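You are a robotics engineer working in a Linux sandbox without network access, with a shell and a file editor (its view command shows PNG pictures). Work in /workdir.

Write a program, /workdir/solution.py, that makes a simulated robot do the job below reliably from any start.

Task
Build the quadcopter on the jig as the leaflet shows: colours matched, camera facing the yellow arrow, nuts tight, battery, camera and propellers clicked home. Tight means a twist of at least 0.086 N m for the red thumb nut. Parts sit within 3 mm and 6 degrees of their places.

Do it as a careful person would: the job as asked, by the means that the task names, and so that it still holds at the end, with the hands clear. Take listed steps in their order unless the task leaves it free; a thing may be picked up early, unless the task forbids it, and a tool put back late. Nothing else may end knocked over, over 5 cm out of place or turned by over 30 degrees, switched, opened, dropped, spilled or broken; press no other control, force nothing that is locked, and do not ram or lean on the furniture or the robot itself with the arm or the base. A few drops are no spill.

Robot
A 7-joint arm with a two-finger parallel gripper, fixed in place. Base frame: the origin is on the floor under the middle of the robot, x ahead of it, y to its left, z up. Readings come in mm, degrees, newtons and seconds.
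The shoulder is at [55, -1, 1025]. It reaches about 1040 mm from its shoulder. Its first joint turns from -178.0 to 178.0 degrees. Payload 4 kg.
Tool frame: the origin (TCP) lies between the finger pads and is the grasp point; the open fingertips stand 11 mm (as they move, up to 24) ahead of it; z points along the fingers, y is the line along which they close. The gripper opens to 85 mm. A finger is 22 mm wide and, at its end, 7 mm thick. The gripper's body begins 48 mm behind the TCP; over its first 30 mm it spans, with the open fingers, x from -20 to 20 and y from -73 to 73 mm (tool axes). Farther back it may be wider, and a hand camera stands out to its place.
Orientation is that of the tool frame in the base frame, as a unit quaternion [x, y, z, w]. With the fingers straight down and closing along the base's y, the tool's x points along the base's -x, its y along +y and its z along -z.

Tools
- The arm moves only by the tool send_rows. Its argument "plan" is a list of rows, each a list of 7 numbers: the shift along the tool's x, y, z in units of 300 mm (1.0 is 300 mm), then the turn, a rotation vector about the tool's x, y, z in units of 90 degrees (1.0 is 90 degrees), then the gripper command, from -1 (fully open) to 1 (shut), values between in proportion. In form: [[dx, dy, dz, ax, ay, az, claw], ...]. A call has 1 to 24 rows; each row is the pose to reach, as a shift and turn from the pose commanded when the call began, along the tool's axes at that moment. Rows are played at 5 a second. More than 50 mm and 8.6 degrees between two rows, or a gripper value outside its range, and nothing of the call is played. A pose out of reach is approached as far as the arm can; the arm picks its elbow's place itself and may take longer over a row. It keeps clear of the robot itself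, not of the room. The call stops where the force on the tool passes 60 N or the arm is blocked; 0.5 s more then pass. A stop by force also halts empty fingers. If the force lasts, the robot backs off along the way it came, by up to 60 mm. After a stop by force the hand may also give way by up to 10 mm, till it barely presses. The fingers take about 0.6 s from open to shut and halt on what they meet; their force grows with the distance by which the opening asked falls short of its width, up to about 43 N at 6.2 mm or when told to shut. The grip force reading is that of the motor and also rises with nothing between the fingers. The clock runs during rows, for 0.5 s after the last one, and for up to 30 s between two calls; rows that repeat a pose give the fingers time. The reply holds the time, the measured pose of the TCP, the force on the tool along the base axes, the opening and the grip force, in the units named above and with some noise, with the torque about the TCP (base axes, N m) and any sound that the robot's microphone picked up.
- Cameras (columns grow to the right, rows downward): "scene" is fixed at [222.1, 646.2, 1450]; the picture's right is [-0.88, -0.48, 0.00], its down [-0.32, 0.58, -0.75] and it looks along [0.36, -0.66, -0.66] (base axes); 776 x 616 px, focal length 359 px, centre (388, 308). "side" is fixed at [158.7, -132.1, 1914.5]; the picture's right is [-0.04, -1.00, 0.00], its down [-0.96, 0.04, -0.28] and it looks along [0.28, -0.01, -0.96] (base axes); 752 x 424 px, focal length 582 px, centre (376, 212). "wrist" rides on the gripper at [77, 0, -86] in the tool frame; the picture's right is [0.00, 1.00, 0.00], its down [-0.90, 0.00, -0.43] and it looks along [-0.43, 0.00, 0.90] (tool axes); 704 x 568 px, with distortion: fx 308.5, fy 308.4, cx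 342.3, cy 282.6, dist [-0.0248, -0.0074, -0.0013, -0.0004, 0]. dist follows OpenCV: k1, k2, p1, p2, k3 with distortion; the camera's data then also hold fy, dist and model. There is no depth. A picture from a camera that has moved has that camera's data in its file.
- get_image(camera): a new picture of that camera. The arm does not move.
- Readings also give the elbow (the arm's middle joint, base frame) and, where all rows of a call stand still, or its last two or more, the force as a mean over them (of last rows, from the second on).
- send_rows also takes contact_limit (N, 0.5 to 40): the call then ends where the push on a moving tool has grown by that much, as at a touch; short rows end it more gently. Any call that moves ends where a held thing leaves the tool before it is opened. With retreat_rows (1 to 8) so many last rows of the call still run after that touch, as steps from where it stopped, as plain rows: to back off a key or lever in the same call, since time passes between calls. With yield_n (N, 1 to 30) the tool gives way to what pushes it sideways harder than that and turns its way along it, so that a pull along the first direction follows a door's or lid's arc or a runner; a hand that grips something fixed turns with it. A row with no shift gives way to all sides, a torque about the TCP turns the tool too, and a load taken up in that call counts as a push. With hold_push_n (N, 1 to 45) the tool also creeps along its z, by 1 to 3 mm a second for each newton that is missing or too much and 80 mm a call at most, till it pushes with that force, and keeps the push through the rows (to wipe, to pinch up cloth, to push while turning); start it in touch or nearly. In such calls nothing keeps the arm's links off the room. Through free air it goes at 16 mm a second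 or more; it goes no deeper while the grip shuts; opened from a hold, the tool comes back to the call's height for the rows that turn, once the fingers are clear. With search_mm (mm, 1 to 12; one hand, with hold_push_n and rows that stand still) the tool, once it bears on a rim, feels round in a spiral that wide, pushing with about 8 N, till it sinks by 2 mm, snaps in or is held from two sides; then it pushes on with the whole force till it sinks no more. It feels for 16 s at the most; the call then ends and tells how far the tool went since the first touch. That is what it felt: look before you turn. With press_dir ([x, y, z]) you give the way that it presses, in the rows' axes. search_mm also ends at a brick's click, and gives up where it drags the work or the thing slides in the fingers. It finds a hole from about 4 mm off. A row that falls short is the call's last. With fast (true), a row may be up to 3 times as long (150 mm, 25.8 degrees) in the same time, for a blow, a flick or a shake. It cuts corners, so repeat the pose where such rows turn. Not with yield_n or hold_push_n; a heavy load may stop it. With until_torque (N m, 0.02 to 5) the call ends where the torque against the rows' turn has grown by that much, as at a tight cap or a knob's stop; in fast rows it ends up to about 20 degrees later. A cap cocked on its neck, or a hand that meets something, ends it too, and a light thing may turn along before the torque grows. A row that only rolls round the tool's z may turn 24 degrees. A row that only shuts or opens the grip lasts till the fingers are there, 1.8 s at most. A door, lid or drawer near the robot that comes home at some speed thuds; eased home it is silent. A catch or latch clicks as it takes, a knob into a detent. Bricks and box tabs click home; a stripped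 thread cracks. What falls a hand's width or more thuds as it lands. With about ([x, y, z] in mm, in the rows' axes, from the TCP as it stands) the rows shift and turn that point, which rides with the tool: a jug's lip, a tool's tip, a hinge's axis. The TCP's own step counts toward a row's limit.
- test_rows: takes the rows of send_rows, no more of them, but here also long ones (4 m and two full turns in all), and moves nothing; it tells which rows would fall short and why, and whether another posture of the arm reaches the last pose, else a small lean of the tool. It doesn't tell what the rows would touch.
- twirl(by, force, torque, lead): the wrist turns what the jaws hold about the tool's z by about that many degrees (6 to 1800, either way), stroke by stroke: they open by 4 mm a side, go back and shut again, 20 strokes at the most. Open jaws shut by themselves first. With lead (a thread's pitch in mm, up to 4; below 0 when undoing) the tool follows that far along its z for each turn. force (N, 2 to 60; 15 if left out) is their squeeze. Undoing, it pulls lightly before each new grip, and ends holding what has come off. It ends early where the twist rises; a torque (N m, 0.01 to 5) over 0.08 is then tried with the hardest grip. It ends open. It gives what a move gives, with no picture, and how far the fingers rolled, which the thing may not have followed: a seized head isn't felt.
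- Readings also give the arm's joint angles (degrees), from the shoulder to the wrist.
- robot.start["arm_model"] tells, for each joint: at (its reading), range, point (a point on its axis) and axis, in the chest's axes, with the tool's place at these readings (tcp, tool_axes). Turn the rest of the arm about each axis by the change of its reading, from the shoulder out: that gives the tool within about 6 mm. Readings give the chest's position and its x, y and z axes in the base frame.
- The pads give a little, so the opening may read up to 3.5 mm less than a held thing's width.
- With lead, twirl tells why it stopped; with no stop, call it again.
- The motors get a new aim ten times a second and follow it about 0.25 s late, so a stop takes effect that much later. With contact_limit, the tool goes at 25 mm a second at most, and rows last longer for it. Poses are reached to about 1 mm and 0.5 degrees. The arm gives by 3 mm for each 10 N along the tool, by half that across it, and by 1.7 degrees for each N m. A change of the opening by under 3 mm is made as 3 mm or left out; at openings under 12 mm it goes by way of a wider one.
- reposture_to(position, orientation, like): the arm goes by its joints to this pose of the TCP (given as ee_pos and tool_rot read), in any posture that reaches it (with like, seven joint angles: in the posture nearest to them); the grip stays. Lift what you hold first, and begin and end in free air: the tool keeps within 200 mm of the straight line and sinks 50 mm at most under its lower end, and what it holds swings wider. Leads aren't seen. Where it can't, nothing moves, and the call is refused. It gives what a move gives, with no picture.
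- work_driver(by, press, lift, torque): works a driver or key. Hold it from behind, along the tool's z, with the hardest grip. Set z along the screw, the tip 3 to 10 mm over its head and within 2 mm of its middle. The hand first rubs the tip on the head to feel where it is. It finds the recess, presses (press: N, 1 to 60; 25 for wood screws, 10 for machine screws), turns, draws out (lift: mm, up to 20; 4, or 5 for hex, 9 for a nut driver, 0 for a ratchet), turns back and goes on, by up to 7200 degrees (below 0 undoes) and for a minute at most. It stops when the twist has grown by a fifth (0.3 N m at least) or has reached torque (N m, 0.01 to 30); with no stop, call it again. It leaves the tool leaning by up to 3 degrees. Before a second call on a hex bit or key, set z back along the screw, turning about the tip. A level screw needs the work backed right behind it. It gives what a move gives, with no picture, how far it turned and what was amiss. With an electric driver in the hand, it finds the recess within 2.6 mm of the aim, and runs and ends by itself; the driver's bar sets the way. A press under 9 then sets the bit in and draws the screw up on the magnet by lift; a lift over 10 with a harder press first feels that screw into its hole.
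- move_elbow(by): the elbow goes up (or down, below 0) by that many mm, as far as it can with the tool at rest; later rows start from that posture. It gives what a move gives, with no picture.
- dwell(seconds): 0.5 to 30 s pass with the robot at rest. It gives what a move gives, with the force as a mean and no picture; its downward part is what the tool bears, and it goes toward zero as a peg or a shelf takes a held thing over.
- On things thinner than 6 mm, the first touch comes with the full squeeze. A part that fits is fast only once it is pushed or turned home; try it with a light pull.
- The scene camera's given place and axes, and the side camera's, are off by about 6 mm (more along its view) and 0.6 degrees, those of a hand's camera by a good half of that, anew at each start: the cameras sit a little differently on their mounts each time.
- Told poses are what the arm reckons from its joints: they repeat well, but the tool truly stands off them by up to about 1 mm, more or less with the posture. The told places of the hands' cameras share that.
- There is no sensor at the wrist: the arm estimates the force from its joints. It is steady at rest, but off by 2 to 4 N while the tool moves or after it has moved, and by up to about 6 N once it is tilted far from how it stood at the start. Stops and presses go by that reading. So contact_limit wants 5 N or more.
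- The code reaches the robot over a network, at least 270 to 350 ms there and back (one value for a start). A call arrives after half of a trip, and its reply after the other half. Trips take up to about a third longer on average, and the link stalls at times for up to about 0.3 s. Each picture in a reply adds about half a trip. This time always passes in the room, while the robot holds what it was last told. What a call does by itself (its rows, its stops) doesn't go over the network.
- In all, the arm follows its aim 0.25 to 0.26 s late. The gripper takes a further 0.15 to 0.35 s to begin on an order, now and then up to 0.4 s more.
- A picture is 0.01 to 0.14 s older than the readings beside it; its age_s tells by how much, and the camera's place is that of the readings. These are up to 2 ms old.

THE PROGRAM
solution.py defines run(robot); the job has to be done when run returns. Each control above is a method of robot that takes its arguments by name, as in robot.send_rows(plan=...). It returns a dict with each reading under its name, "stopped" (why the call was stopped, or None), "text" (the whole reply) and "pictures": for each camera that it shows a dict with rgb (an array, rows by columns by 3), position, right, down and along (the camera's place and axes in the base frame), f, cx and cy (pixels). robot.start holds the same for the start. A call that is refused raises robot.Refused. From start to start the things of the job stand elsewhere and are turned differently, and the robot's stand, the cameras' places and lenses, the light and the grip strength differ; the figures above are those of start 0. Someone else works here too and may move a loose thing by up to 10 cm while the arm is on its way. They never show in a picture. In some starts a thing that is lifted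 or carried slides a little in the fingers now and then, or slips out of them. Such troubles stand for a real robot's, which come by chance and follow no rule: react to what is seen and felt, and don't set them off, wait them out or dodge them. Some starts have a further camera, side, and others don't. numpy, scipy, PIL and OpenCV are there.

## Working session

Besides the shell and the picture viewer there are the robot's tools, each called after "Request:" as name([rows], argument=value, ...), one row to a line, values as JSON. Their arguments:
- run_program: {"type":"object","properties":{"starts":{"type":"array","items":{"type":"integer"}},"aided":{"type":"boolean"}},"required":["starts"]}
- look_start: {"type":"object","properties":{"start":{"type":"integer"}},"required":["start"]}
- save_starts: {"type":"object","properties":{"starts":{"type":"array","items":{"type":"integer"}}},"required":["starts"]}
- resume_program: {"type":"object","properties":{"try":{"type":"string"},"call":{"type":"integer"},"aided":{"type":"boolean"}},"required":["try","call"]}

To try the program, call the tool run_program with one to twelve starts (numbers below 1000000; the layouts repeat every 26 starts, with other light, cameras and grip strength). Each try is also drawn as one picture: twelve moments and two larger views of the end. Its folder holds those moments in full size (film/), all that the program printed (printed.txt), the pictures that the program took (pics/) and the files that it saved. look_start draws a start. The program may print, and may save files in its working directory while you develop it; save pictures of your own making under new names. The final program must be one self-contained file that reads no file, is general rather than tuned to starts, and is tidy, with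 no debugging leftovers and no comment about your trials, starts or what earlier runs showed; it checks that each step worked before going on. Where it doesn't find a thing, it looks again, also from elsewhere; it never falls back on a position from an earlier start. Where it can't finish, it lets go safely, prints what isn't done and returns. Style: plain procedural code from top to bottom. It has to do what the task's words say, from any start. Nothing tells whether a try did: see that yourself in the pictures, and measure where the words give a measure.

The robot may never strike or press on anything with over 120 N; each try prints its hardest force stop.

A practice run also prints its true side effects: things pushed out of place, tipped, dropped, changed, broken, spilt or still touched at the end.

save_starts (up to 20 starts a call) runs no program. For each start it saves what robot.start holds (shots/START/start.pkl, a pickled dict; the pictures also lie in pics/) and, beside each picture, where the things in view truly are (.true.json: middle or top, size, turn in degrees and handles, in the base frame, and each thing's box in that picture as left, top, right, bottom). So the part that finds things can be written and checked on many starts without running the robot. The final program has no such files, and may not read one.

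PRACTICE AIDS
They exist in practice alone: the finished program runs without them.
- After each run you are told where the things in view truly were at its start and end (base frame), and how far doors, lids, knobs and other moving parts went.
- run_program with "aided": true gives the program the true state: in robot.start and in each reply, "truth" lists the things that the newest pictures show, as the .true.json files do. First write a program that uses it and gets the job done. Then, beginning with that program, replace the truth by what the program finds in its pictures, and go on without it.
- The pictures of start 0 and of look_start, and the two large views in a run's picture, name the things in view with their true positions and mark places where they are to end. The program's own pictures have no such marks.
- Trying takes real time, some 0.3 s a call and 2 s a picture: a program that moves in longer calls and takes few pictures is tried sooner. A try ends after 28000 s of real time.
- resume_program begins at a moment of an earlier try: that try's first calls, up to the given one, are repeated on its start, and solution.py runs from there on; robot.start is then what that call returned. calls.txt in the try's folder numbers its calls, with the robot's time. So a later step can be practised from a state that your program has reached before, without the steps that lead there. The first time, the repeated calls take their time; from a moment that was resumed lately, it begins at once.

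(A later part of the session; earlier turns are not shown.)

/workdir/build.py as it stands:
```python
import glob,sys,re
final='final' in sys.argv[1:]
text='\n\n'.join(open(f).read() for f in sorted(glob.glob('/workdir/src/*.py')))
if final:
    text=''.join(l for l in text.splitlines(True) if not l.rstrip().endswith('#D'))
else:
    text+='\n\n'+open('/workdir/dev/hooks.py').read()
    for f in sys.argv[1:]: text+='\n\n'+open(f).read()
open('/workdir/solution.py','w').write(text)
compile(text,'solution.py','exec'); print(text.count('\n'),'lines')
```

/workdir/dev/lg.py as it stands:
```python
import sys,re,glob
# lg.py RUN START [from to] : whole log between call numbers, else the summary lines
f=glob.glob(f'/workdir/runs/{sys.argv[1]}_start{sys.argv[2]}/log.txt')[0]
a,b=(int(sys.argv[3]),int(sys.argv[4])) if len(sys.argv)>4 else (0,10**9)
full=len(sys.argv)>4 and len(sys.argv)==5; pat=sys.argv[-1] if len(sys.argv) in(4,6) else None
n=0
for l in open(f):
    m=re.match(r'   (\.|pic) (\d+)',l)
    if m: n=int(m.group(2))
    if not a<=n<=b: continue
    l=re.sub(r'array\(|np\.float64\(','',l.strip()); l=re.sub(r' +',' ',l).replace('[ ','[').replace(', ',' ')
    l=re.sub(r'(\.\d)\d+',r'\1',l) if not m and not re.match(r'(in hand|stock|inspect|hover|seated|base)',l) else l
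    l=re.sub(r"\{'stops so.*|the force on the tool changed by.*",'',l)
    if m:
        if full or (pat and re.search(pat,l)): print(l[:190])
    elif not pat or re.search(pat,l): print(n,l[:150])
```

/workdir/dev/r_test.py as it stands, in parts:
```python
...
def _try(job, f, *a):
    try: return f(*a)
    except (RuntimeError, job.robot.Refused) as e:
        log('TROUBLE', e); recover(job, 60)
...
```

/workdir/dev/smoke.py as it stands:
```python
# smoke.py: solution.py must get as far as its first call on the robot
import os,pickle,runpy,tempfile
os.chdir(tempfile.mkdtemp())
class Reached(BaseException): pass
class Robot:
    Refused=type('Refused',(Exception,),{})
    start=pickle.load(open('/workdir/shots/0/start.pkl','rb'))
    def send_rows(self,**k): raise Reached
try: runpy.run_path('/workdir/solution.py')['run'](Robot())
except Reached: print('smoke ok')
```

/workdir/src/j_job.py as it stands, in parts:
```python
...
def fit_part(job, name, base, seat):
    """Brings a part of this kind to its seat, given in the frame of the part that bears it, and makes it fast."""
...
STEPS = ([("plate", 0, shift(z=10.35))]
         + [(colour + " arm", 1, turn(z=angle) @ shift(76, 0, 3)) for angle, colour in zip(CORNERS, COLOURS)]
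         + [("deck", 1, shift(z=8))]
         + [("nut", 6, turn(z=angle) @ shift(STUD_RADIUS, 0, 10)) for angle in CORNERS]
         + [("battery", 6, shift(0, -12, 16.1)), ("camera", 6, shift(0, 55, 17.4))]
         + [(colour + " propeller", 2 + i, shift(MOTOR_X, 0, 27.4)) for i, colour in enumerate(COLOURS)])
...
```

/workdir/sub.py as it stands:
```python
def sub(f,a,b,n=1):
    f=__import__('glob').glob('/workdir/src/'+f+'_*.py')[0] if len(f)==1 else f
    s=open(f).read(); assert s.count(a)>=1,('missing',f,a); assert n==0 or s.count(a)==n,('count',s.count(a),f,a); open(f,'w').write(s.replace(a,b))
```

```bash
cd /workdir && ls runs | tail -8 && python dev/lg.py 028 141 "SLID|slide|TROUBLE" | head -30; tail -30 runs/028_start146/log.txt 2>/dev/null || ls runs/028_start146
```

```text
026_start152
026_start153
026_start154
027_start141
027_start146
027_start41
028_start141
028_start146
50 slide battery ([457.9 705.4 791.6]) 30 [3.7 -111.2 -0. ]))
. 52 set_gap<touch_top<slide_away 129.0 [447.8 687.3 825.7] F [-1.5 -3.0 -0.6] gap 0.0 32.0 q [64 58 8 60 -13 32 8]
. 55 press<slide_away<_try 135.2 [458.0 706.0 792.6] F [-2.2 -0.8 7.5] gap 0.0 32.2 q [64 64 8 55 -12 32 8]
. 56 press<slide_away<_try 140.4 [462.1 598.3 792.7] F [-2.3 1.2 8.4] gap 0.0 31.6 q [55 53 0 81 -12 16 17]
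. 57 slide_away<_try 142.3 [462.2 593.7 810.1] F [-1.3 -0.7 0.2] gap 0.0 32.4 q [55 51 1 80 -12 19 16]
62 SLID battery [4.1 -107.1 0. ] [3.4 -112.6 0.7 0. -0. -0.0]
67 slide camera ([411.7 560.0 783.8]) 0 [-50.7 10.4 -0. ]))
. 69 set_gap<touch_top<slide_away 162.2 [411.4 559.8 823.5] F [-1.7 -3.2 0.0] gap 0.0 30.4 q [60 60 7 50 -6 71 3]
. 72 press<slide_away<_try 168.2 [412.5 560.3 784.8] F [-1.5 -4.6 8.9] gap 0.0 31.9 q [60 62 6 51 -6 66 3]
. 73 press<slide_away<_try 171.2 [365.5 571.1 784.7] F [2.2 -3.1 8.0] gap 0.0 31.9 q [64 60 6 56 -6 63 -1]
. 74 slide_away<_try 172.2 [360.4 570.2 802.2] F [0.7 -0.6 -2.0] gap 0.0 30.1 q [65 59 6 56 -6 66 -1]
79 SLID camera [-46.2 11.0 0. ] [-44.8 9.0 -0.7 1.5 2.7 0.0]
84 slide nut ([266.1 399.2 777.6]) 0 [-53.4  30.9 -0. ]))
. 86 set_gap<touch_top<slide_away 190.5 [266.0 399.3 817.6] F [-1.3 -2.7 -0.9] gap 0.0 33.8 q [66 36 6 104 -5 41 5]
. 89 press<slide_away<_try 196.4 [266.2 399.5 777.6] F [-2.5 -1.8 8.2] gap 0.0 31.3 q [66 40 5 105 -5 35 5]
. 90 press<slide_away<_try 198.4 [251.3 409.8 777.8] F [-1.2 -1.8 -0.1] gap 0.0 33.8 q [68 40 5 105 -5 35 2] stopped in row 5: touch
. 91 slide_away<_try 199.4 [251.3 410.0 802.4] F [-1.6 0.1 -0.5] gap 0.0 33.2 q [69 37 5 104 -5 38 2]
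96 SLID nut [-14.8 10.5 0. ] [-11.1 8.3 -0.6 -0. -0. 0.3 ]
120 slide green arm ([552.1 448.4 770.3]) 0 [-68.0 84.0 -0. ]))
. 122 set_gap<touch_top<slide_away 257.9 [552.1 448.4 810.5] F [-1.2 -2.3 -1.6] gap 0.0 33.4 q [45 61 6 49 -6 70 3]
. 125 press<slide_away<_try 264.1 [553.2 449.4 769.0] F [-3.0 -2.7 7.9] gap 0.0 32.0 q [44 64 6 50 -6 66 3]
. 126 press<slide_away<_try 269.3 [487.2 533.2 768.7] F [1.3 -2.8 9.2] gap 0.0 31.3 q [53 67 6 44 -6 69 -6]
. 127 slide_away<_try 270.4 [484.5 533.6 787.0] F [-0.5 -0.3 -0.2] gap 0.0 33.1 q [54 66 6 43 -6 71 -6]
132 SLID green arm [-64.9 84.7 0. ] [-66.8 84.4 -0.6 -0. -0. 1.8 ]
137 slide battery ([464.8 598.2 791.3 ]) 15 [-25.0 -6.8 -0. ]))
. 139 set_gap<touch_top<slide_away 289.0 [458.8 590.1 828.9] F [-1.2 -2.4 -0.4] gap 0.0 32.9 q [56 56 1 59 -2 50 2]
. 142 press<slide_away<_try 294.9 [465.2 598.5 792.7] F [-3.2 -2.8 7.4] gap 0.0 32.0 q [56 60 2 58 -2 47 1]
. 143 press<slide_away<_try 296.9 [442.5 593.6 792.7] F [0.7 0.5 5.6] gap 0.0 31.9 q [58 57 2 64 -2 43 0]
. 144 slide_away<_try 298.1 [440.1 591.4 811.3] F [-1.4 -0.4 1.5] gap 0.0 32.8 q [58 56 2 63 -2 46 -1]
149 SLID battery [-22.3 -4.6 0. ] [-25.2 -7.1 0.8 -2.4 -0.5 0.2]
   . 60 feel_to<pick_up 141.4 [496.4, 256.4, 778.4] F [-1.2, -3.2, -2.0] gap 26.4 0.0 q [32, 45, 1, 94, 2, 42, 26]  
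   . 61 set_gap<pick_up<take 142.9 [496.3, 256.4, 778.6] F [-0.8, -2.1, -0.9] gap 18.2 46.7 q [33, 45, 2, 93, 2, 42, 26]  
grip nut -0.35 18.2 17.4 [-0.45  0.27 -0.17 -0.34  0.09 -0.21]
   pic 62
hold nut 0.83 [-0.1   0.02 -0.    0.    0.   -0.  ] (array([-0.1 ,  0.02, -0.  ,  0.  ,  0.  , -0.01]), 0.782608695652174)
   . 63 feel_to<pick_up 145.2 [496.4, 256.7, 792.8] F [0.9, -0.9, -1.0] gap 18.2 46.9 q [33, 44, 2, 93, 2, 44, 26]  
   . 64 move<pick_up 146.3 [497.2, 256.5, 809.2] F [-1.0, -0.6, -2.5] gap 18.2 46.7 q [33, 42, 1, 92, 2, 46, 26]  
   . 65 elbow_up_along<travel 149.2 [686.3, 175.1, 794.4] F [0.2, -0.7, -1.0] gap 18.2 46.9 q [19, 60, 10, 55, -9, 66, 5]  
   pic 66
in hand nut 0.87 [-0.  0. -0.  0.  0. -0.]
in hand nut 0.87 [ 0.02  0.01 -0.02  0.    0.07 -0.  ]
in hand nut 0.87 [ 0.02  0.   -0.01  0.    0.09 -0.  ]
   . 67 move<put_down 150.9 [686.7, 175.1, 789.6] F [-0.4, -2.8, -0.5] gap 18.2 46.5 q [19, 61, 10, 54, -10, 66, 4]  
   . 68 feel_to<put_down 153.0 [686.1, 175.3, 770.1] F [-2.8, -1.0, 3.0] gap 18.2 46.5 q [19, 62, 10, 55, -10, 64, 4]  
   . 69 set_gap<let_go<put_down 154.6 [686.2, 175.2, 767.8] F [-0.7, -1.8, 0.5] gap 26.4 0.1 q [20, 62, 10, 55, -9, 64, 4]  
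   . 70 draw_back<let_go 155.9 [685.5, 175.8, 808.1] F [-0.2, -1.7, -1.5] gap 26.4 0.3 q [20, 59, 10, 54, -9, 68, 4]  
Traceback (most recent call last):
  File "solution.py", line 1909, in run
    min(TESTS, key=lambda e: abs(e[0] - x))[1](job)
    ~~~~~~~~~~~~~~~~~~~~~~~~~~~~~~~~~~~~~~~~~~^^^^^
  File "solution.py", line 1893, in props
    fit_part(job, name, job.fitted[bearer], seat)
    ~~~~~~~~^^^^^^^^^^^^^^^^^^^^^^^^^^^^^^^^^^^^^
  File "solution.py", line 1737, in fit_part
    goal = take(job, thing, kind["grips"], goals, 0, 21.0 if name == "nut" else 56.0)
  File "solution.py", line 1551, in take
    raise RuntimeError(f"the {blocker['name']} was in the way")
RuntimeError: the nut was in the way

   . 71 recover<run 157.8 [686.7, 176.2, 944.4] F [0.7, -2.2, 0.9] gap 26.4 0.1 q [19, 54, 12, 40, -9, 87, 3]  
```

```bash
cd /workdir && cat dev/r_test.py && cat src/j_job.py
```

```text
# harness: flips, slides and toppling
def _truth(job, name):
    r = job.robot.get_image(camera="scene"); _LOG['n'] += 1
    log('TRUTH', name, [(t['centre'], t['yaw'], t['tilt']) for t in r.get('truth', []) if name in t['name']])
    return [t['tilt'] for t in r.get('truth', []) if name in t['name']]
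def _try(job, f, *a):
    try: return f(*a)
    except (RuntimeError, job.robot.Refused) as e:
        log('TROUBLE', e); recover(job, 60)
def _to_lie(job, thing, lie):
    places = parking_places(job, thing, lie)
    for tilt, fall in ((0, 0), (15, 0), (15, 3), (15, 6)):
        goal = take(job, thing, thing['kind']['grips'], [on_edge(thing, T, tilt, fall) for T in places])
        if goal is not None:
            log('FLIP', tilt, fall); return put_down(job, goal)
    log('NOFLIP'); set_aside(job, thing)
def nuts(job):
    nut = min((t for t in others(job) if t['name'] == 'nut'), key=lambda t: t['pose'][2, 2]); lies = nut['kind']['lies']; want = 0
    for i in range(11):
        _try(job, inspect, job, nut)
        if nut['pose'] is None: nut = next_part(job, 'nut'); continue
        z = nut['pose'][2, 2]; log('NUT', i, z, nut['pose'][:3, 3])
        if z > 0.5: want = 1
        if z < -0.5: want = 0
        if want == 0: _try(job, set_aside, job, nut)
        else: _try(job, _to_lie, job, nut, lies[2] if z > 0.5 else lies[1])
def slides(job):
    for name in ('battery', 'camera', 'nut', 'green arm', 'battery', 'nut'):
        t = next_part(job, name); _try(job, inspect, job, t); p = t['pose']
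        _try(job, slide_away, job, t); q = t['pose']; _try(job, inspect, job, t)
        log('SLID', name, offset(q, p)[:3], t['pose'] is not None and offset(t['pose'], p))
        if name == 'nut' and t['pose'][2, 2] > 0.5: _try(job, _to_lie, job, t, t['kind']['lies'][2]); t['dropped'] = True
def props(job):
    job.fitted = [job.jig]
    for name, bearer, seat in STEPS[:3]:
        fit_part(job, name, job.fitted[bearer], seat)
    t = next_part(job, 'orange propeller'); inspect(job, t); set_aside(job, t); inspect(job, t); _try(job, slide_away, job, t); _truth(job, 'orange two')
    for i in range(6):
        _try(job, inspect, job, t); _try(job, turn_over, job, t); _try(job, inspect, job, t)
        if any(x > 90 for x in _truth(job, 'orange two')): break
    name, bearer, seat = STEPS[-3]
    for i in range(7):
        _try(job, fit_part, job, name, job.fitted[bearer], seat); _truth(job, 'orange two'); log('PROP', t['placed'], t['upside down'])
        if t['placed']: break
    globals()['FORCES'] = ()
    name, bearer, seat = STEPS[-4]
    _try(job, fit_part, job, name, job.fitted[bearer], seat); _truth(job, 'green two')
def run(robot):
    job = start_job(robot); x = robot.start['ee_pos'][0]
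    try:
        set_up(job)
        min(TESTS, key=lambda e: abs(e[0] - x))[1](job)
    except Exception:
        log(traceback.format_exc()); print('crashed')
    recover(job, 180)
TESTS = [(490.5, nuts), (469.9, slides), (447.7, props)]
# ---------------------------------------------------------------- fitting the parts

TWIST = 0.18  # N m, twice what counts as tight
THREAD = 2160  # degrees that a nut turns on its way down
FORCES = (12, 22, 33, 45)  # N
SINK = 0.8  # mm that the fingers may have to go lower than reckoned


def line_up(job, base, seat):
    """Holds the thing over its seat, sees how both really stand, and returns the tool's pose for the seat."""
    travel(job, lifted(base["pose"] @ seat @ inverse(job.in_hand), job.held["kind"]["entry"] + 12))
    view = look(job)
    if not see_in_hand(job, view):
        raise RuntimeError(f"the {job.held['name']} has slid in the fingers")
    error, held = UPRIGHT, dict(job.held, pose=view["tool"] @ job.in_hand)
    for thing in [job.jig] + [base] * (base["name"] in ("plate", "deck")):
        T, support = fit_pose(thing["kind"], [view], error @ thing["pose"], (0.4, 0.4, 0.02, 0.005, 0.005, 0.02), (5, 3, 2),
                              others(job, thing, job.held) + [held])
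        log("base", thing["name"], support, offset(T, error @ thing["pose"]))  #D
        if support > SEEN + 0.1:
            error = T @ inverse(thing["pose"])
    return error @ base["pose"] @ seat @ inverse(job.in_hand)


def lower_onto(job, base, seat):
    """Lowers the held thing until it rests where it should, feeling round for the way in where it doesn't."""
    kind = job.held["kind"]
    job.clicked = False
    for _ in range(2):
        at = line_up(job, base, seat)
        move(job, lifted(at, kind["entry"] + 5))
        feel_to(job, lifted(at, -3))
        log("lowered", job.held["name"], offset(job.tool, at))  #D
        if job.tool[2, 3] - at[2, 3] > kind["proud"] + 2 and not job.clicked:
            press(job, 10, search_mm=3)
            log("searched", job.held["name"], offset(job.tool, at))  #D
        if job.clicked or job.tool[2, 3] - at[2, 3] < min((kind["proud"] + kind["entry"]) / 2, kind["proud"] + 4):
            return
        ease_off(job)
        move(job, lifted(job.aim, at[2, 3] - job.aim[2, 3] + kind["entry"] + 12))
    raise RuntimeError(f"the {job.held['name']} doesn't go in")


def click_home(job, goal):
    """Presses the held thing ever harder until it clicks, at last with the fingertips on its top. Returns whether it is home."""
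    thing = job.held
    for force in FORCES:
        if not job.clicked:
            press(job, force)
    let_go(job, job.grip["open"])
    thing["pose"] = goal
    for at in [] if job.clicked else on_top(job, thing, 7)[:1]:
        touch_top(job, at, 7)
        for force in (22, 45):
            if not job.clicked:
                press(job, force)
        draw_back(job)
    return job.clicked


def over_nut(job, point, gap, roll):
    """The upright tool with its fingertips at this point, and the last joint near this angle."""
    poses = [pose(point) @ turn(z=yaw) @ turn(x=180) @ shift(z=-tip_reach(gap)) for yaw in range(0, 360, 10)]
    return min(poses, key=lambda T: abs(joints_for(job, T)[0][6] - roll))


def twirl(job, point, by):
    """Twirls a nut by about this angle, or until it binds for good. Returns how far it went, and whether it binds.

    The fingertips keep their height. They go lower after slipping off the nut, and higher after binding early."""
    way, turned, binds = np.sign(by), 0.0, False
    for _ in range(9):
        set_gap(job, 28)
        goal = over_nut(job, point, 17, 75 * way)
        play(job, sweep(job, job.aim, goal) + [goal])
        reply = take_in(job, job.robot.twirl(by=720 * way, force=15, torque=TWIST if way > 0 else 3 * TWIST, lead=0.2 * way))
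        job.aim, job.claw = job.tool, 1 - 2 * job.gap / OPEN
        turned, again, binds = turned + abs(reply["fingers rolled"]), binds, "twist" in (reply["stopped"] or "")
        if turned >= abs(by) or (binds and (again or turned > 0.8 * THREAD)):
            break
        point = point + UP * 0.7 * (binds - (job.gap < 10))
    return turned, binds


def screw_home(job, goal):
    """Twirls the held nut down its stud, with the fingertips just above the deck's walls. Returns whether it is tight.

    A nut that binds early or never is undone again, so that it can be lifted off."""
    point = np.r_[(job.tool @ job.in_hand)[:2, 3], goal[2, 3] + 2.8]
    ease_off(job)
    job.held["pose"], job.held = goal, None
    turned, binds = twirl(job, point, 2 * THREAD)
    log("twirled", turned, binds)  #D
    tight = binds and turned > 0.65 * THREAD
    if not tight:
        twirl(job, point, -min(turned, THREAD) - 360)
    set_gap(job, 28)
    draw_back(job)
    return tight


def in_views(job, views):
    """The step from where things are held to stand to where these pictures show them, as told by the jig."""
    T, support = fit_pose(job.jig["kind"], views, job.jig["pose"], (1, 1, 0.02, 0.005, 0.005, 0.05), (6, 4, 2, 2), others(job, job.jig))
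    log("jig", support, offset(T, job.jig["pose"])[[0, 1, 5]])  #D
    return T @ inverse(job.jig["pose"]) if support > SEEN + 0.1 else UPRIGHT


def follow(job, thing, views, error):
    """Notes how a fitted part stands within its play."""
    T, support = fit_pose(thing["kind"], views, error @ thing["pose"], (1, 1, 0.02, 0.005, 0.005, 0.5), (6, 4, 2, 2), others(job, thing))
    log("follow", thing["name"], support, offset(inverse(error) @ T, thing["pose"])[[0, 1, 5]])  #D
    if support > SEEN + 0.1:
        thing["pose"] = inverse(error) @ T
    return support


def is_off(thing, T, place, height_counts=1.0):
    off = offset(T, place)
    return np.linalg.norm(off[:3] * (1, 1, height_counts)) > 2.8 or np.linalg.norm(off[3:5]) > 4 or (abs(off[5]) > 5 and thing["name"] != "nut")


def sits(job, thing, base, seat):
    """Looks whether a part is in its place, and notes how it and its bearer stand."""
    views = look_at(job, thing["pose"][:3, 3])
    error = in_views(job, views)
    if base is not job.jig:
        follow(job, base, views, error)
    thing["pose"] = base["pose"] @ seat
    follow(job, thing, views, error)
    T, support = refine(thing["kind"], views, error @ thing["pose"], others(job, thing))
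    log("seated", thing["name"], support, offset(T, error @ base["pose"] @ seat))  #D
    return support > SEEN and not is_off(thing, T, error @ base["pose"] @ seat)


def check_work(job):
    """After a mishap over the unscrewed frame: takes a part that is clearly elsewhere, and all later ones, for loose again."""
    views = look_at(job, job.jig["pose"][:3, 3], 230)
    error = in_views(job, views)
    for index, part in enumerate(job.fitted[1:], 1):
        support = follow(job, dict(part), views, error)
        if support < SURE:
            T, elsewhere = locate(dict(part["kind"], heights=ANY_HEIGHT), views, others(job, part), around(part["pose"][:3, 3], 60),
                                  part["kind"]["lies"][:1], [part["pose"]])
            log("check", part["name"], support, elsewhere, T is not None and offset(T, part["pose"]))  #D
            if elsewhere > max(support + 0.2, SURE) and is_off(part, T, error @ part["pose"], 0.4):
                part["pose"] = T
                for thing in job.fitted[index:]:
                    thing["placed"], thing["dropped"] = False, True
                del job.fitted[index:]
                return


def recover(job, height):
    """Leaves the hand empty and clear of the work."""
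    for _ in range(2):
        try:
            ease_off(job)
            if job.held:
                park(job)
            play(job, line(job.aim, raised(job, job.aim, TABLE + height)))
            return
        except (RuntimeError, job.robot.Refused) as trouble:
            print("While letting go:", trouble)


def fit_part(job, name, base, seat):
    """Brings a part of this kind to its seat, given in the frame of the part that bears it, and makes it fast."""
    if "propeller" in name:
        views = look_at(job, (base["pose"] @ seat)[:3, 3])
        follow(job, base, views, in_views(job, views))
    thing = next_part(job, name)
    kind = thing["kind"]
    inspect(job, thing)
    if thing["misses"] > 2:
        return slide_away(job, thing)
    if thing["upside down"]:
        return turn_over(job, thing)
    goals = [lifted(base["pose"] @ seat @ turn(z=angle), -SINK) for angle in range(0, 360, max(kind["period"], 30))]
    goal = take(job, thing, kind["grips"], goals, 0, 21.0 if name == "nut" else 56.0)
    if goal is None:
        return set_aside(job, thing)
    if job.marks is None:
        raise RuntimeError(f"the {name} doesn't sit in the fingers as it should")
    goal = lifted(goal, SINK)
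    lower_onto(job, base, inverse(base["pose"]) @ goal)
    if kind["proud"]:
        home = screw_home(job, goal) if name == "nut" else click_home(job, goal)
    else:
        let_go(job, job.grip["open"])
        home = sits(job, thing, base, seat)
    # A propeller looks the same from both sides, but clicks home only the right way up.
    thing["upside down"] = "propeller" in name and thing["dropped"] and not home
    thing["placed"], thing["dropped"] = home, not home
    if not home:
        raise RuntimeError(f"the {name} isn't home")
    job.fitted.append(thing)
    if kind["proud"] and not sits(job, thing, base, seat):
        print(f"The {name} is fast, but the pictures don't bear out its place.")


# ---------------------------------------------------------------- the job

PARTS = (("green propeller", 2), ("orange propeller", 2), ("green arm", 2), ("orange arm", 2), ("battery", 1),
         ("nut", 4), ("deck", 1), ("plate", 1), ("camera", 1))
COLOURS = ("green", "orange") * 2
# The leaflet's steps: the part, the step whose part bears it (0 is the jig), and its seat there.
STEPS = ([("plate", 0, shift(z=10.35))]
         + [(colour + " arm", 1, turn(z=angle) @ shift(76, 0, 3)) for angle, colour in zip(CORNERS, COLOURS)]
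         + [("deck", 1, shift(z=8))]
         + [("nut", 6, turn(z=angle) @ shift(STUD_RADIUS, 0, 10)) for angle in CORNERS]
         + [("battery", 6, shift(0, -12, 16.1)), ("camera", 6, shift(0, 55, 17.4))]
         + [(colour + " propeller", 2 + i, shift(MOTOR_X, 0, 27.4)) for i, colour in enumerate(COLOURS)])


def set_up(job):
    for offset_angle in (0, 12, -6):
        try:
            find_bench(job, survey(job, offset_angle))
            break
        except (RuntimeError, job.robot.Refused) as trouble:
            print("Looking again:", trouble)
            job.jig = None
    else:
        raise LookupError("the jig and its leaflet aren't to be seen")
    job.things += [{"name": name, "kind": job.kit[name], "pose": None, "placed": False, "dropped": False, "upside down": False,
                    "misses": 0, "tried": [], "views": []} for name, count in PARTS for _ in range(count)]
    take_stock(job)


def build(job):
    job.fitted, tries, mishap = [job.jig], [0] * len(STEPS), False
    while len(job.fitted) <= len(STEPS):
        step = len(job.fitted) - 1
        name, bearer, seat = STEPS[step]
        tries[step] += 1
        if tries[step] > 24:
            raise LookupError(f"the {name} can't be fitted")
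        try:
            job.stirred = False
            if mishap:
                mishap = False
                check_work(job)
            else:
                fit_part(job, name, job.fitted[bearer], seat)
                log("STEP", len(job.fitted) - 1, name, truth_of(job, name))  #D
        except (RuntimeError, job.robot.Refused) as trouble:
            print("Trying again:", trouble)
            log("TROUBLE", trouble)  #D
            recover(job, 60)
            mishap = job.stirred and step > 0 and all(thing["name"] != "nut" for thing in job.fitted)


def run(robot):
    job = start_job(robot)
    try:
        set_up(job)
        build(job)
        print("The quadcopter is built.")
    except (RuntimeError, LookupError, robot.Refused) as trouble:
        print(f"Not done: {trouble}. Not fitted:", ", ".join(thing["name"] for thing in job.things if not thing["placed"]))
    recover(job, 180)
```

```bash
cd /workdir && python - <<'E'
from sub import sub
sub('dev/r_test.py', """    for name, bearer, seat in STEPS[:3]:
        fit_part(job, name, job.fitted[bearer], seat)
""", """    for i in range(12):
        if len(job.fitted) > 3: break
        name, bearer, seat = STEPS[len(job.fitted) - 1]
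        _try(job, fit_part, job, name, job.fitted[bearer], seat)
""")
E
python build.py dev/r_test.py && python dev/smoke.py; cat src/i_handling.py
```

```text
1915 lines
smoke ok
# ---------------------------------------------------------------- keeping track of the loose things

SURE, SEEN = 0.5, 0.3  # shares of a thing's outline that lie on edges in the pictures
ANY_HEIGHT = (0, 9, 18, 27, 36)


def around(point, half, pitch=3.0):
    return patch(pose(point), -half, half, -half, half, pitch)


def find(job, thing, views, area, expected=(), any_way=False):
    """Things lie upright, except for those that are at ease on their sides; once dropped, they lie any way on anything."""
    kind = dict(thing["kind"], heights=ANY_HEIGHT) if thing["dropped"] else thing["kind"]
    lies = kind["lies"][:None if any_way or thing["dropped"] or thing["name"] in ("camera", "nut") else 1]
    return locate(kind, views, others(job, thing), area, lies, expected)


def by_label(thing, views, T, rest):
    """The battery's pose, turned about its length so that its top is the face with print, or else one that doesn't show."""
    label = np.array([(x, y, 14) for x in range(-10, 11, 2) for y in range(-24, 25, 2)])

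    def print_on(angle):
        U = T @ turn(y=angle)
        facing = [view for view in views if U[:3, 2] @ unit((view["pose"] - U)[:3, 3]) > 0.3]
        plain = shown(facing, [np.where(view["hidden"], np.nan, likeness(view["rgb"], "blue")) for view in facing], apply(U, label))
        log("label", angle, len(facing), 1 - np.nanmean(plain) if np.isfinite(plain).any() else None)  #D
        return 1 - np.nanmean(plain) if np.isfinite(plain).mean() > 0.5 else 0.25 - 0.01 * (angle % 180 > 0)

    return refine(thing["kind"], views, T @ turn(y=max(range(0, 360, 90), key=print_on)), rest)[0]


def take_stock(job):
    """Finds all loose parts in the pictures of the whole table."""
    area = patch(job.bench, -590, 590, -360, 215, 3.5)
    loose = [thing for thing in job.things if not thing["placed"]]
    for thing in loose:
        thing["pose"] = None
    for thing in loose:
        T, support = find(job, thing, job.survey, area)
        log("stock", thing["name"], support, T is not None and T[:3, 3])  #D
        if support > SEEN:
            thing["pose"] = T


def next_part(job, name):
    """The loose part of this kind that lies nearest to the jig. Looks over the table again if none is known."""
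    for offset_angle in (12, -6, None):
        known = [thing for thing in others(job) if thing["name"] == name and not thing["placed"]]
        if known:
            return min(known, key=lambda thing: apart(thing["pose"], job.jig["pose"])[0] * (not thing["dropped"]))
        if offset_angle is not None:
            set_gap(job, OPEN)
            job.survey = survey(job, offset_angle)
            take_stock(job)
    raise LookupError(f"no {name} is to be seen")


def check_neighbours(job, thing, views):
    for other in others(job, thing):
        seeing = best_views(views, other["pose"][:3, 3], 3)
        if not other["placed"] and apart(other["pose"], thing["pose"])[0] < 150 and len(seeing) > 1:
            T, support = refine(other["kind"], seeing, other["pose"], others(job, other))
            if support < SEEN:
                T, support = find(job, other, views, around(other["pose"][:3, 3], 130))
            if support > SURE + 0.1:
                other["pose"] = T


def inspect(job, thing):
    """Measures where a loose thing lies from close by, and looks farther round if it isn't there."""
    for far, yaw, half in ((175, 0, 130), (175, 70, 130), (290, -60, 230), (175, 0, 130)):
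        point = thing["pose"][:3, 3]
        views = look_at(job, point, far + thing["kind"]["shape"]["radius"] / 3, yaw)
        if not views:
            continue
        T, support = find(job, thing, views, around(point, 15, 2.0), [thing["pose"]])
        if support < SURE + 0.1:
            T, support = find(job, thing, views, around(point, half), [T] if support else [], True)
        log("inspect", thing["name"], support, T is not None and (offset(T, thing["pose"])[:3], T[:3, 3], T[:3, 2]))  #D
        if support > SURE:
            shifted = apart(T, thing["pose"])[0]
            if thing["name"] == "battery":
                T = by_label(thing, views, T, others(job, thing))
            thing["pose"], thing["views"] = T, views
            if shifted < 45 and far < 200:
                check_neighbours(job, thing, views)
                return
    thing["pose"] = None
    raise RuntimeError(f"the {thing['name']} isn't where it was")


# ---------------------------------------------------------------- taking and putting down

def pick_up(job, thing, grip):
    kind, taking = thing["kind"], askew(grip)["tool"]
    thing["misses"] += 1
    travel(job, thing["pose"] @ taking @ shift(z=-HOVER))
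    view, rest = look(job), others(job, thing)
    T, _ = refine(kind, thing["views"] + [view], thing["pose"], rest, (3, 2, 2))
    T = settle(kind, thing["views"] + [view], T, rest, kind["heights"][:1 if thing["dropped"] else None])
    here, support = fit_pose(kind, [view], T, (1, 1, 0.005, 0.01, 0.01, 1), (5, 3, 2), rest)
    log("hover", thing["name"], support, offset(T, thing["pose"]), offset(here, T))  #D
    thing["tried"].append(here @ taking)
    if support < SEEN or np.linalg.norm((here - thing["pose"])[:2, 3]) > 3:
        raise RuntimeError(f"the {thing['name']} has moved")
    thing["pose"], thing["views"] = here, []
    at = lifted(here @ taking, max(TABLE + 0.6 - lowest(hand_shape(round(grip["gap"])), here @ taking), 0))
    set_gap(job, grip["open"])
    move(job, at @ shift(z=-HOVER + 2))
    short = feel_to(job, at)
    if job.reply["stopped"]:
        move(job, job.aim @ shift(z=-0.6))
    deep = short < min(2.0, grip["bite"] - LEAST_BITE)
    if deep:
        set_gap(job, 0)
    log("grip", thing["name"], short, job.gap, grip["gap"], offset(job.tool, at))  #D
    if not deep or not -4 < job.gap - grip["gap"] < 3 + grip["slack"]:
        let_go(job, max(job.gap + 5, grip["open"]))
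        raise RuntimeError(f"no grip on the {thing['name']}")
    in_hand = inverse(job.tool) @ here @ (grip["skew"] if job.gap - grip["gap"] < 3 else UPRIGHT)
    job.held, job.grip, job.in_hand = thing, grip, shift(y=-apply(in_hand, grip["centre"])[1]) @ in_hand
    note_hold(job)
    if feel_to(job, lifted(job.aim, 14), 15) > 4:
        let_go(job, grip["open"])
        raise RuntimeError(f"the {thing['name']} is caught")
    thing["misses"] = 0
    move(job, lifted(job.aim, 16))


def let_go(job, gap):
    """Opens the fingers and draws them back."""
    ease_off(job, 11.0)
    if job.held:
        job.held["pose"] = job.tool @ job.in_hand
        job.held = None
    set_gap(job, gap)
    draw_back(job)


def slid(job, step):
    """The held thing's pose in the tool frame after this step about the grip's middle."""
    pivot = pose(apply(job.as_taken, job.grip["centre"]))
    return nudged(pivot, step) @ inverse(pivot) @ job.as_taken


def note_hold(job):
    """Measures how the thing sits in the fingers, and notes its edges, by which a slide will show; None if it sits amiss."""
    view, shape, camera = look(job), job.held["kind"]["shape"], inverse(job.camera)
    job.as_taken, job.marks = job.in_hand, None

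    def fit(swing, spans):
        return fit_edges(lambda T, k: outline(view, shape, T), [view], lambda x, k: camera @ slid(job, x),
                         (0.7, 0.1, 0.02, 0.03, 0.03, swing), spans)

    (step, support), swung = fit(0.5, (6, 4, 2, 2)), fit(3, (20, 14, 8, 4, 2, 2))
    log("hold", job.held["name"], support, step, swung)  #D
    if swung[1] > support + 0.12:
        step, support = swung
    if support > SEEN:
        job.in_hand = job.as_taken = slid(job, step)
        job.marks = as_seen(view, outline(view, shape, camera @ job.in_hand), camera @ job.in_hand)


def see_in_hand(job, view):
    """Measures how far the thing has slid since it was taken. Returns whether it is still fit to be put in."""
    def fit(spread, spans):
        found = fit_edges(lambda T, k: job.marks, [view], lambda x, k: inverse(job.camera) @ slid(job, x), spread, spans)
        log("in hand", job.held["name"], found[1], found[0])  #D
        return found

    step, support = fit([0.001] * 6, (2,))
    for spans in ((4, 3, 2), (18, 12, 7, 4, 2, 2)):
        free_step, free_support = fit((1.5, 0.1, 3, 0.3, 5, 1), spans)
        if free_support > support + 0.12:
            step, support = free_step, free_support
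    job.in_hand = slid(job, step)
    return support > 0.15 and np.linalg.norm(step[3:]) < 3.5 and job.grip["bite"] - step[2] > LEAST_BITE


def put_down(job, goal, gap=0.0):
    """Sets the held thing down on the table, or as near to it as the fingers get."""
    travel(job, lifted(goal @ inverse(job.in_hand), 25))
    see_in_hand(job, look(job))
    at = goal @ inverse(job.in_hand)
    move(job, lifted(at, 20))
    feel_to(job, lifted(at, TABLE - lowest(job.held["kind"]["shape"], goal) - 1.5))
    let_go(job, max(gap, job.grip["open"]))


def park(job):
    """Sets the held thing down on bare table, the way up that it is."""
    thing, now = job.held, job.tool @ job.in_hand
    thing["pose"] = now
    for goal in sorted(parking_places(job, thing, levelled(thing["kind"], now)[1]), key=lambda T: apart(T, now)[1]):
        tool = goal @ inverse(job.in_hand)
        if reachable(job, tool) and reachable(job, lifted(tool, HOVER)):
            if not in_the_way(hand_shape(round(job.grip["open"])), tool, others(job, thing), 2):
                return put_down(job, goal)
    feel_to(job, lifted(job.aim, TABLE - lowest(thing["kind"]["shape"], now)))
    thing["dropped"] = True
    let_go(job, job.grip["open"])


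def touch_top(job, at, gap):
    travel(job, at @ shift(z=-HOVER))
    set_gap(job, gap)
    move(job, lifted(at, 12))
    feel_to(job, lifted(at, -6))


def slide_away(job, thing):
    """Presses the shut fingertips on a thing that can't be taken where it lies, and draws it to a freer place."""
    thing["misses"] = 0
    plan = plan_slide(job, thing) if thing["dropped"] or lowest(thing["kind"]["shape"], thing["pose"]) < TABLE + 12 else None
    log("slide", thing["name"], plan and (plan[0][:3, 3], round(lean_of(plan[0])), plan[1][:3, 3]))  #D
    if plan is None:
        raise RuntimeError(f"there is no way to move the {thing['name']}")
    at, way = plan
    touch_top(job, at, 0)
    press(job, 8)
    press(job, 8, line(job.aim, way @ job.aim, 6.0), contact_limit=15)
    thing["pose"], thing["dropped"] = pose((job.tool - at)[:3, 3] * (1, 1, 0)) @ thing["pose"], True
    play(job, line(job.aim, lifted(job.aim, 25)))


def set_aside(job, thing, depth=0):
    """Puts a thing on bare table, as near to upright as one grip allows."""
    kind, as_it_lies = thing["kind"], levelled(thing["kind"], thing["pose"])[1]
    better = sorted((lie for lie in kind["lies"] if lie["pose"][2, 2] > thing["pose"][2, 2] + 0.5), key=lambda lie: -lie["pose"][2, 2])
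    for grips, lie in [(kind["grips"], lie) for lie in better + [as_it_lies]] + [(slanted(thing), as_it_lies)]:
        places = parking_places(job, thing, lie) if grips else []
        for tilt, fall in ((0, 0), (15, 0), (15, 3), (15, 6)) * bool(places):
            goal = take(job, thing, grips, [on_edge(thing, T, tilt, fall) for T in places], depth)
            if goal is not None:
                return put_down(job, goal @ job.grip["tool"] @ job.in_hand if job.grip["slack"] else goal)
    slide_away(job, thing)


def turn_over(job, thing):
    """Stands a propeller on one tip, a little past the upright, and lets it tip over onto its other face."""
    tip = shift(thing["kind"]["shape"]["box"][1, 0])
    goals = [T @ tip @ turn(y=78) @ inverse(tip) @ turn(y=180) for T in parking_places(job, thing, thing["kind"]["lies"][0])]
    goal = take(job, thing, thing["kind"]["grips"], [on_edge(thing, T, 0, 0) for T in goals]) if goals else None
    if goal is None:
        return set_aside(job, thing)
    put_down(job, goal, 60)
    thing["pose"], thing["dropped"], thing["upside down"] = pose((*goal[:2, 3], TABLE)), True, False


def take(job, thing, grips, goals, depth=0, steepest=56.0):
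    """Picks a thing up so that it can go to one of the goals, and returns that goal; None if no grip suits."""
    rest = others(job, thing)
    plan = plan_grip(job, thing, grips, goals, rest, steepest)
    blocker = over_it(thing, thing["pose"], rest, (4, 9, 15, 22, 30), -1.0)
    if plan:
        blocker = blocker or over_it(thing, plan[1], rest, (0, 10, 20), 3.0)
    else:
        alone = plan_grip(job, thing, grips, goals, [t for t in rest if t["placed"]], steepest)
        if not alone:
            return None
        blocker = blocker or clash(thing, askew(alone[0]), thing["pose"], rest) or clash(thing, *alone, rest)
    if blocker and depth < 2:
        inspect(job, blocker)
        set_aside(job, blocker, depth + 1)
        raise RuntimeError(f"the {blocker['name']} was in the way")
    if not plan:
        return None
    pick_up(job, thing, plan[0])
    return plan[1]
```

```bash
cd /workdir && python dev/lg.py 027 146 "TRUTH|PROP|TROUBLE|turn_over|topple" | head -60; cat src/d_kit.py
```

```text
135 TRUTH green two [([704.0 -13.0 764.0] -35.0 0) ([462.0 172.0 744.0] -55.0 0)]
170 TRUTH green two [([704.0 -13.0 764.0] -35.0 0) ([414.0 330.0 791.0] -2.0 0)]
170 PROP True False
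202 TRUTH orange two [([740.0 32.0 764.0] -42.0 0) ([694.0 165.0 744.0] 31.0 0)]
223 TRUTH orange two [([740.0 32.0 764.0] -42.0 0) ([690.0 170.0 744.0] 46.0 0)]
247 TRUTH orange two [([740.0 32.0 764.0] -42.0 0) ([690.0 171.0 744.0] -134.0 0)]
# ---------------------------------------------------------------- the kinds of things

UPRIGHT, OVER = np.eye(4), turn(x=180)
ON_SIDES, ON_ENDS = [turn(y=90), turn(y=-90)], [turn(x=90), turn(x=-90)]
ASIDES = (0, -3.5, 3.5, -7, 7)


def spread_out(points, count):
    return points[np.random.default_rng(0).permutation(len(points))[:count]]


def make_lie(shape, T, key, period):
    """A way of lying on a level top, with points on each paint and beside it as seen from above."""
    T = shift(z=-apply(T, shape["corners"])[:, 2].min()) @ T
    pitch = max(1.2, shape["radius"] / 35)
    axis = np.arange(-shape["radius"] - 6 * pitch, shape["radius"] + 6 * pitch, pitch)
    grid = np.stack(np.meshgrid(axis, axis, [0.0]), -1)[:, :, 0]
    eye = 1e5 * UP
    reach, which, _ = cast(shape, apply(inverse(T), eye), (grid - eye).reshape(-1, 3) @ T[:3, :3])
    paints = np.where(np.isfinite(reach), shape["paint"][which], "").reshape(grid.shape[:2])
    heights = (eye[2] * (1 - np.minimum(reach, 1))).reshape(paints.shape)
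    probes, mark = [], None
    for paint in sorted(set(paints.ravel()) & (set(HUES) | {"black", "white"})):
        outside, nearest = distance_transform_edt(paints != paint, return_indices=True)
        depth = distance_transform_edt(paints == paint)
        points = grid + heights[tuple(nearest)][..., None] * UP
        beside = spread_out(points[(outside >= 2.5) & (outside <= 5)], 40)
        if paint == "white":
            probes.append(("rim", spread_out(points[depth == 1], 40), beside))
            beside = beside[:0]
        probes.append((paint, spread_out(points[depth > 0], 40), beside))
        if paint == key:
            middle = np.linalg.norm(points - points[depth > 0].mean(axis=0), axis=2)
            mark = points.reshape(-1, 3)[(depth - 0.01 * middle).argmax()]
    step = np.clip(400 / shape["radius"], 4, 10)
    return {"pose": T, "probes": probes, "mark": mark, "yaws": np.arange(0, period, step)}


def jaw(centre, across, width, half_length, half_height, bite, cost=0.0, skews=(0,), asides=(0,), frame=UPRIGHT):
    """The grips on two faces, given their middle, the heading of the line between them, their size and the best bite.

    A grip is the tool's pose in the thing's frame. With skew, the pads meet the faces at an angle and square them up;
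    with aside, they take them off their own middle."""
    grips = []
    for flip, pitch, skew, aside in itertools.product((0, 180), range(-180, 180, 5), skews, asides):
        sine, cosine = np.abs(np.sin(np.radians([pitch, 90 - pitch])))
        depth = bite - half_height * cosine - half_length * sine
        hand = shift(*centre) @ frame @ turn(z=across - 90 + flip) @ turn(y=pitch) @ turn(x=180)
        grips.append({"tool": hand @ shift(aside, 0, depth - tip_reach(width)), "skew": hand @ turn(x=skew) @ inverse(hand),
                      "gap": width, "slack": 0.0, "flat": half_length > 0, "bite": bite, "centre": centre,
                      "cost": cost + abs(skew) / 3 + abs(aside) / 6 - 0.01 * inverse(hand)[0, 3]})
    return grips


def make_kind(solids, key, period=360, turns=(), heights=(0,), grips=(), entry=0.0, proud=0.0):
    """key: the paint that gives it away; period: its symmetry; turns: its other ways of lying; heights: what it may lie on;
    entry: how far above its place it can first meet anything; proud: where it rests until it is pressed or screwed home."""
    shape = make_shape(solids, 2.0 if len(grips) else 4.0)
    lies = [make_lie(shape, UPRIGHT, key, period)] + [make_lie(shape, T, key, period if T is OVER else 360) for T in turns]
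    return {"shape": shape, "key": key, "period": period, "lies": lies, "heights": heights,
            "grips": grips, "entry": entry, "proud": proud}


def make_kit():
    ends = jaw((0, 57, 1.5), 0, 36, 11, 1.5, 6, 1.0) + jaw((0, -57, 1.5), 0, 36, 11, 1.5, 6, 1.0)
    studs = [j for a in range(0, 360, 90) for j in jaw(apply(turn(z=a), (0, 30, 10)), a, 65, 0, 6.5, 11, 3.0)]
    walls = jaw((0, 0, 7.5), 0, 36.8, 11, 4.5, 8) + [j for a in (0, 90) for j in jaw((0, 55, 7), a, 27, 11, 3.9, 7, 1.0)]
    bell = [j for a in range(-90, 90, 15) for j in jaw((MOTOR_X, 0, 17.9), a, 28, 0, 5.5, 11, abs(a) / 30)]
    cell = jaw((0, 0, 0), 0, 29.4, 11, 11, 14) + jaw((0, 0, 0), 90, 68, 11, 12, 14, 2.0) + jaw((0, 0, 0), 0, 26, 11, 12, 14, frame=ON_SIDES[0])
    case = (jaw((0, 0, 2), 0, 20, 9, 11, 15) + jaw((0, 4.15, 5.1), 90, 28.3, 4.5, 4.5, 12, 0.5, asides=ASIDES)
            + jaw((0, 0, 0), 0, 28.8, 9, 9, 14, frame=ON_SIDES[0]))
    hub = jaw((0, 0, 0), 90, 14.1, 0, 4, 6.5, skews=range(-24, 25, 4)) + jaw((0, 0, 0), 90, 14.1, 0, 4, 6.5, 2.0, asides=(-9, 9))
    kit = {"jig": make_kind(jig_solids(("green", "orange") * 2), "green"),
           "leaflet": dict(make_kind(leaflet_solids(), "wood"), berth=12),
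           "plate": make_kind(plate_solids(), "black", 180, (), (0, 9, 17),
                              jaw((0, 0, 1.5), 0, 50.3, 0, 1.5, 6) + ends + studs, 7),
           "deck": make_kind(deck_solids(), "black", 360, (), (0, 9, 17), walls + [dict(j, cost=j["cost"] + 2) for j in ends], 9),
           "nut": make_kind(nut_solids(), "red", 1, [OVER, ON_SIDES[0]], (0, 8.6),
                            [j for a in range(0, 180, 15) for j in jaw((0, 0, 2.3), a, 17.4, 0, 4.7, 8, asides=ASIDES)], 9, 4.5),
           "battery": make_kind(battery_solids(), "blue", 180, ON_SIDES + [OVER], (0, 9), cell, 9, 2.2),
           "camera": make_kind(camera_solids(), "black", 360, ON_SIDES + [OVER, ON_ENDS[0]], (0, 9), case, 8, 1.5)}
    for colour in ("green", "orange"):
        kit[colour + " arm"] = make_kind(arm_solids(colour), colour, 360, ON_ENDS, (0, 9), bell, 17)
        kit[colour + " propeller"] = make_kind(propeller_solids(colour), colour, 180, ON_ENDS[:1], (0, 9, 20), hub, 13, 1.5)
    return kit
```

Request:
run_program(starts=[146], aided=true)

```text
start 146: the program ran to its end; ended at 728 s after 419 calls; force stops 0; side effects: none; picture: runs/029_start146/film.png
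truly, at the start (base frame, mm): studded bottom plate middle [553.0, 128.0, 764.0], turned -4.0 degrees; green motor arm middle [266.0, 382.0, 758.0], turned -24.0 degrees; orange motor arm middle [421.0, 482.0, 758.0], turned 111.0 degrees; green motor arm middle [144.0, 610.0, 758.0], turned -137.0 degrees; orange motor arm middle [300.0, 472.0, 758.0], turned 135.0 degrees; top deck middle [732.0, 300.0, 763.0], turned -30.0 degrees; red thumb nut middle [388.0, 586.0, 747.0], turned 80.0 degrees; red thumb nut middle [568.0, 567.0, 747.0], turned -155.0 degrees; red thumb nut middle [272.0, 691.0, 747.0], turned 151.0 degrees; red thumb nut middle [496.0, 256.0, 756.0], turned 6.0 degrees; blue flight battery middle [464.0, 766.0, 753.0], turned -126.0 degrees; white nose camera middle [330.0, 744.0, 750.0], turned 132.0 degrees; green two-blade propeller middle [704.0, -13.0, 764.0], turned -35.0 degrees; orange two-blade propeller middle [740.0, 32.0, 764.0], turned -42.0 degrees; green two-blade propeller middle [814.0, 122.0, 764.0], turned -37.0 degrees; orange two-blade propeller middle [777.0, 77.0, 764.0], turned -44.0 degrees
truly, at the end (base frame, mm): studded bottom plate middle [535.0, 329.0, 770.0], turned 135.0 degrees; green motor arm middle [460.0, 330.0, 781.0], turned 180.0 degrees; orange motor arm middle [535.0, 254.0, 781.0], turned -90.0 degrees; green motor arm middle [144.0, 610.0, 758.0], turned -137.0 degrees; orange motor arm middle [300.0, 472.0, 758.0], turned 135.0 degrees; top deck middle [732.0, 300.0, 763.0], turned -30.0 degrees; red thumb nut middle [388.0, 586.0, 747.0], turned 80.0 degrees; red thumb nut middle [568.0, 567.0, 747.0], turned -155.0 degrees; red thumb nut middle [272.0, 691.0, 747.0], turned 151.0 degrees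; red thumb nut middle [496.0, 256.0, 756.0], turned 6.0 degrees; blue flight battery middle [464.0, 766.0, 753.0], turned -126.0 degrees; white nose camera middle [330.0, 744.0, 750.0], turned 132.0 degrees; green two-blade propeller middle [704.0, -13.0, 764.0], turned -35.0 degrees; orange two-blade propeller middle [740.0, 32.0, 764.0], turned -42.0 degrees; green two-blade propeller middle [415.0, 330.0, 791.0], turned -1.0 degrees; orange two-blade propeller middle [535.0, 210.0, 791.0], turned -89.0 degrees
```

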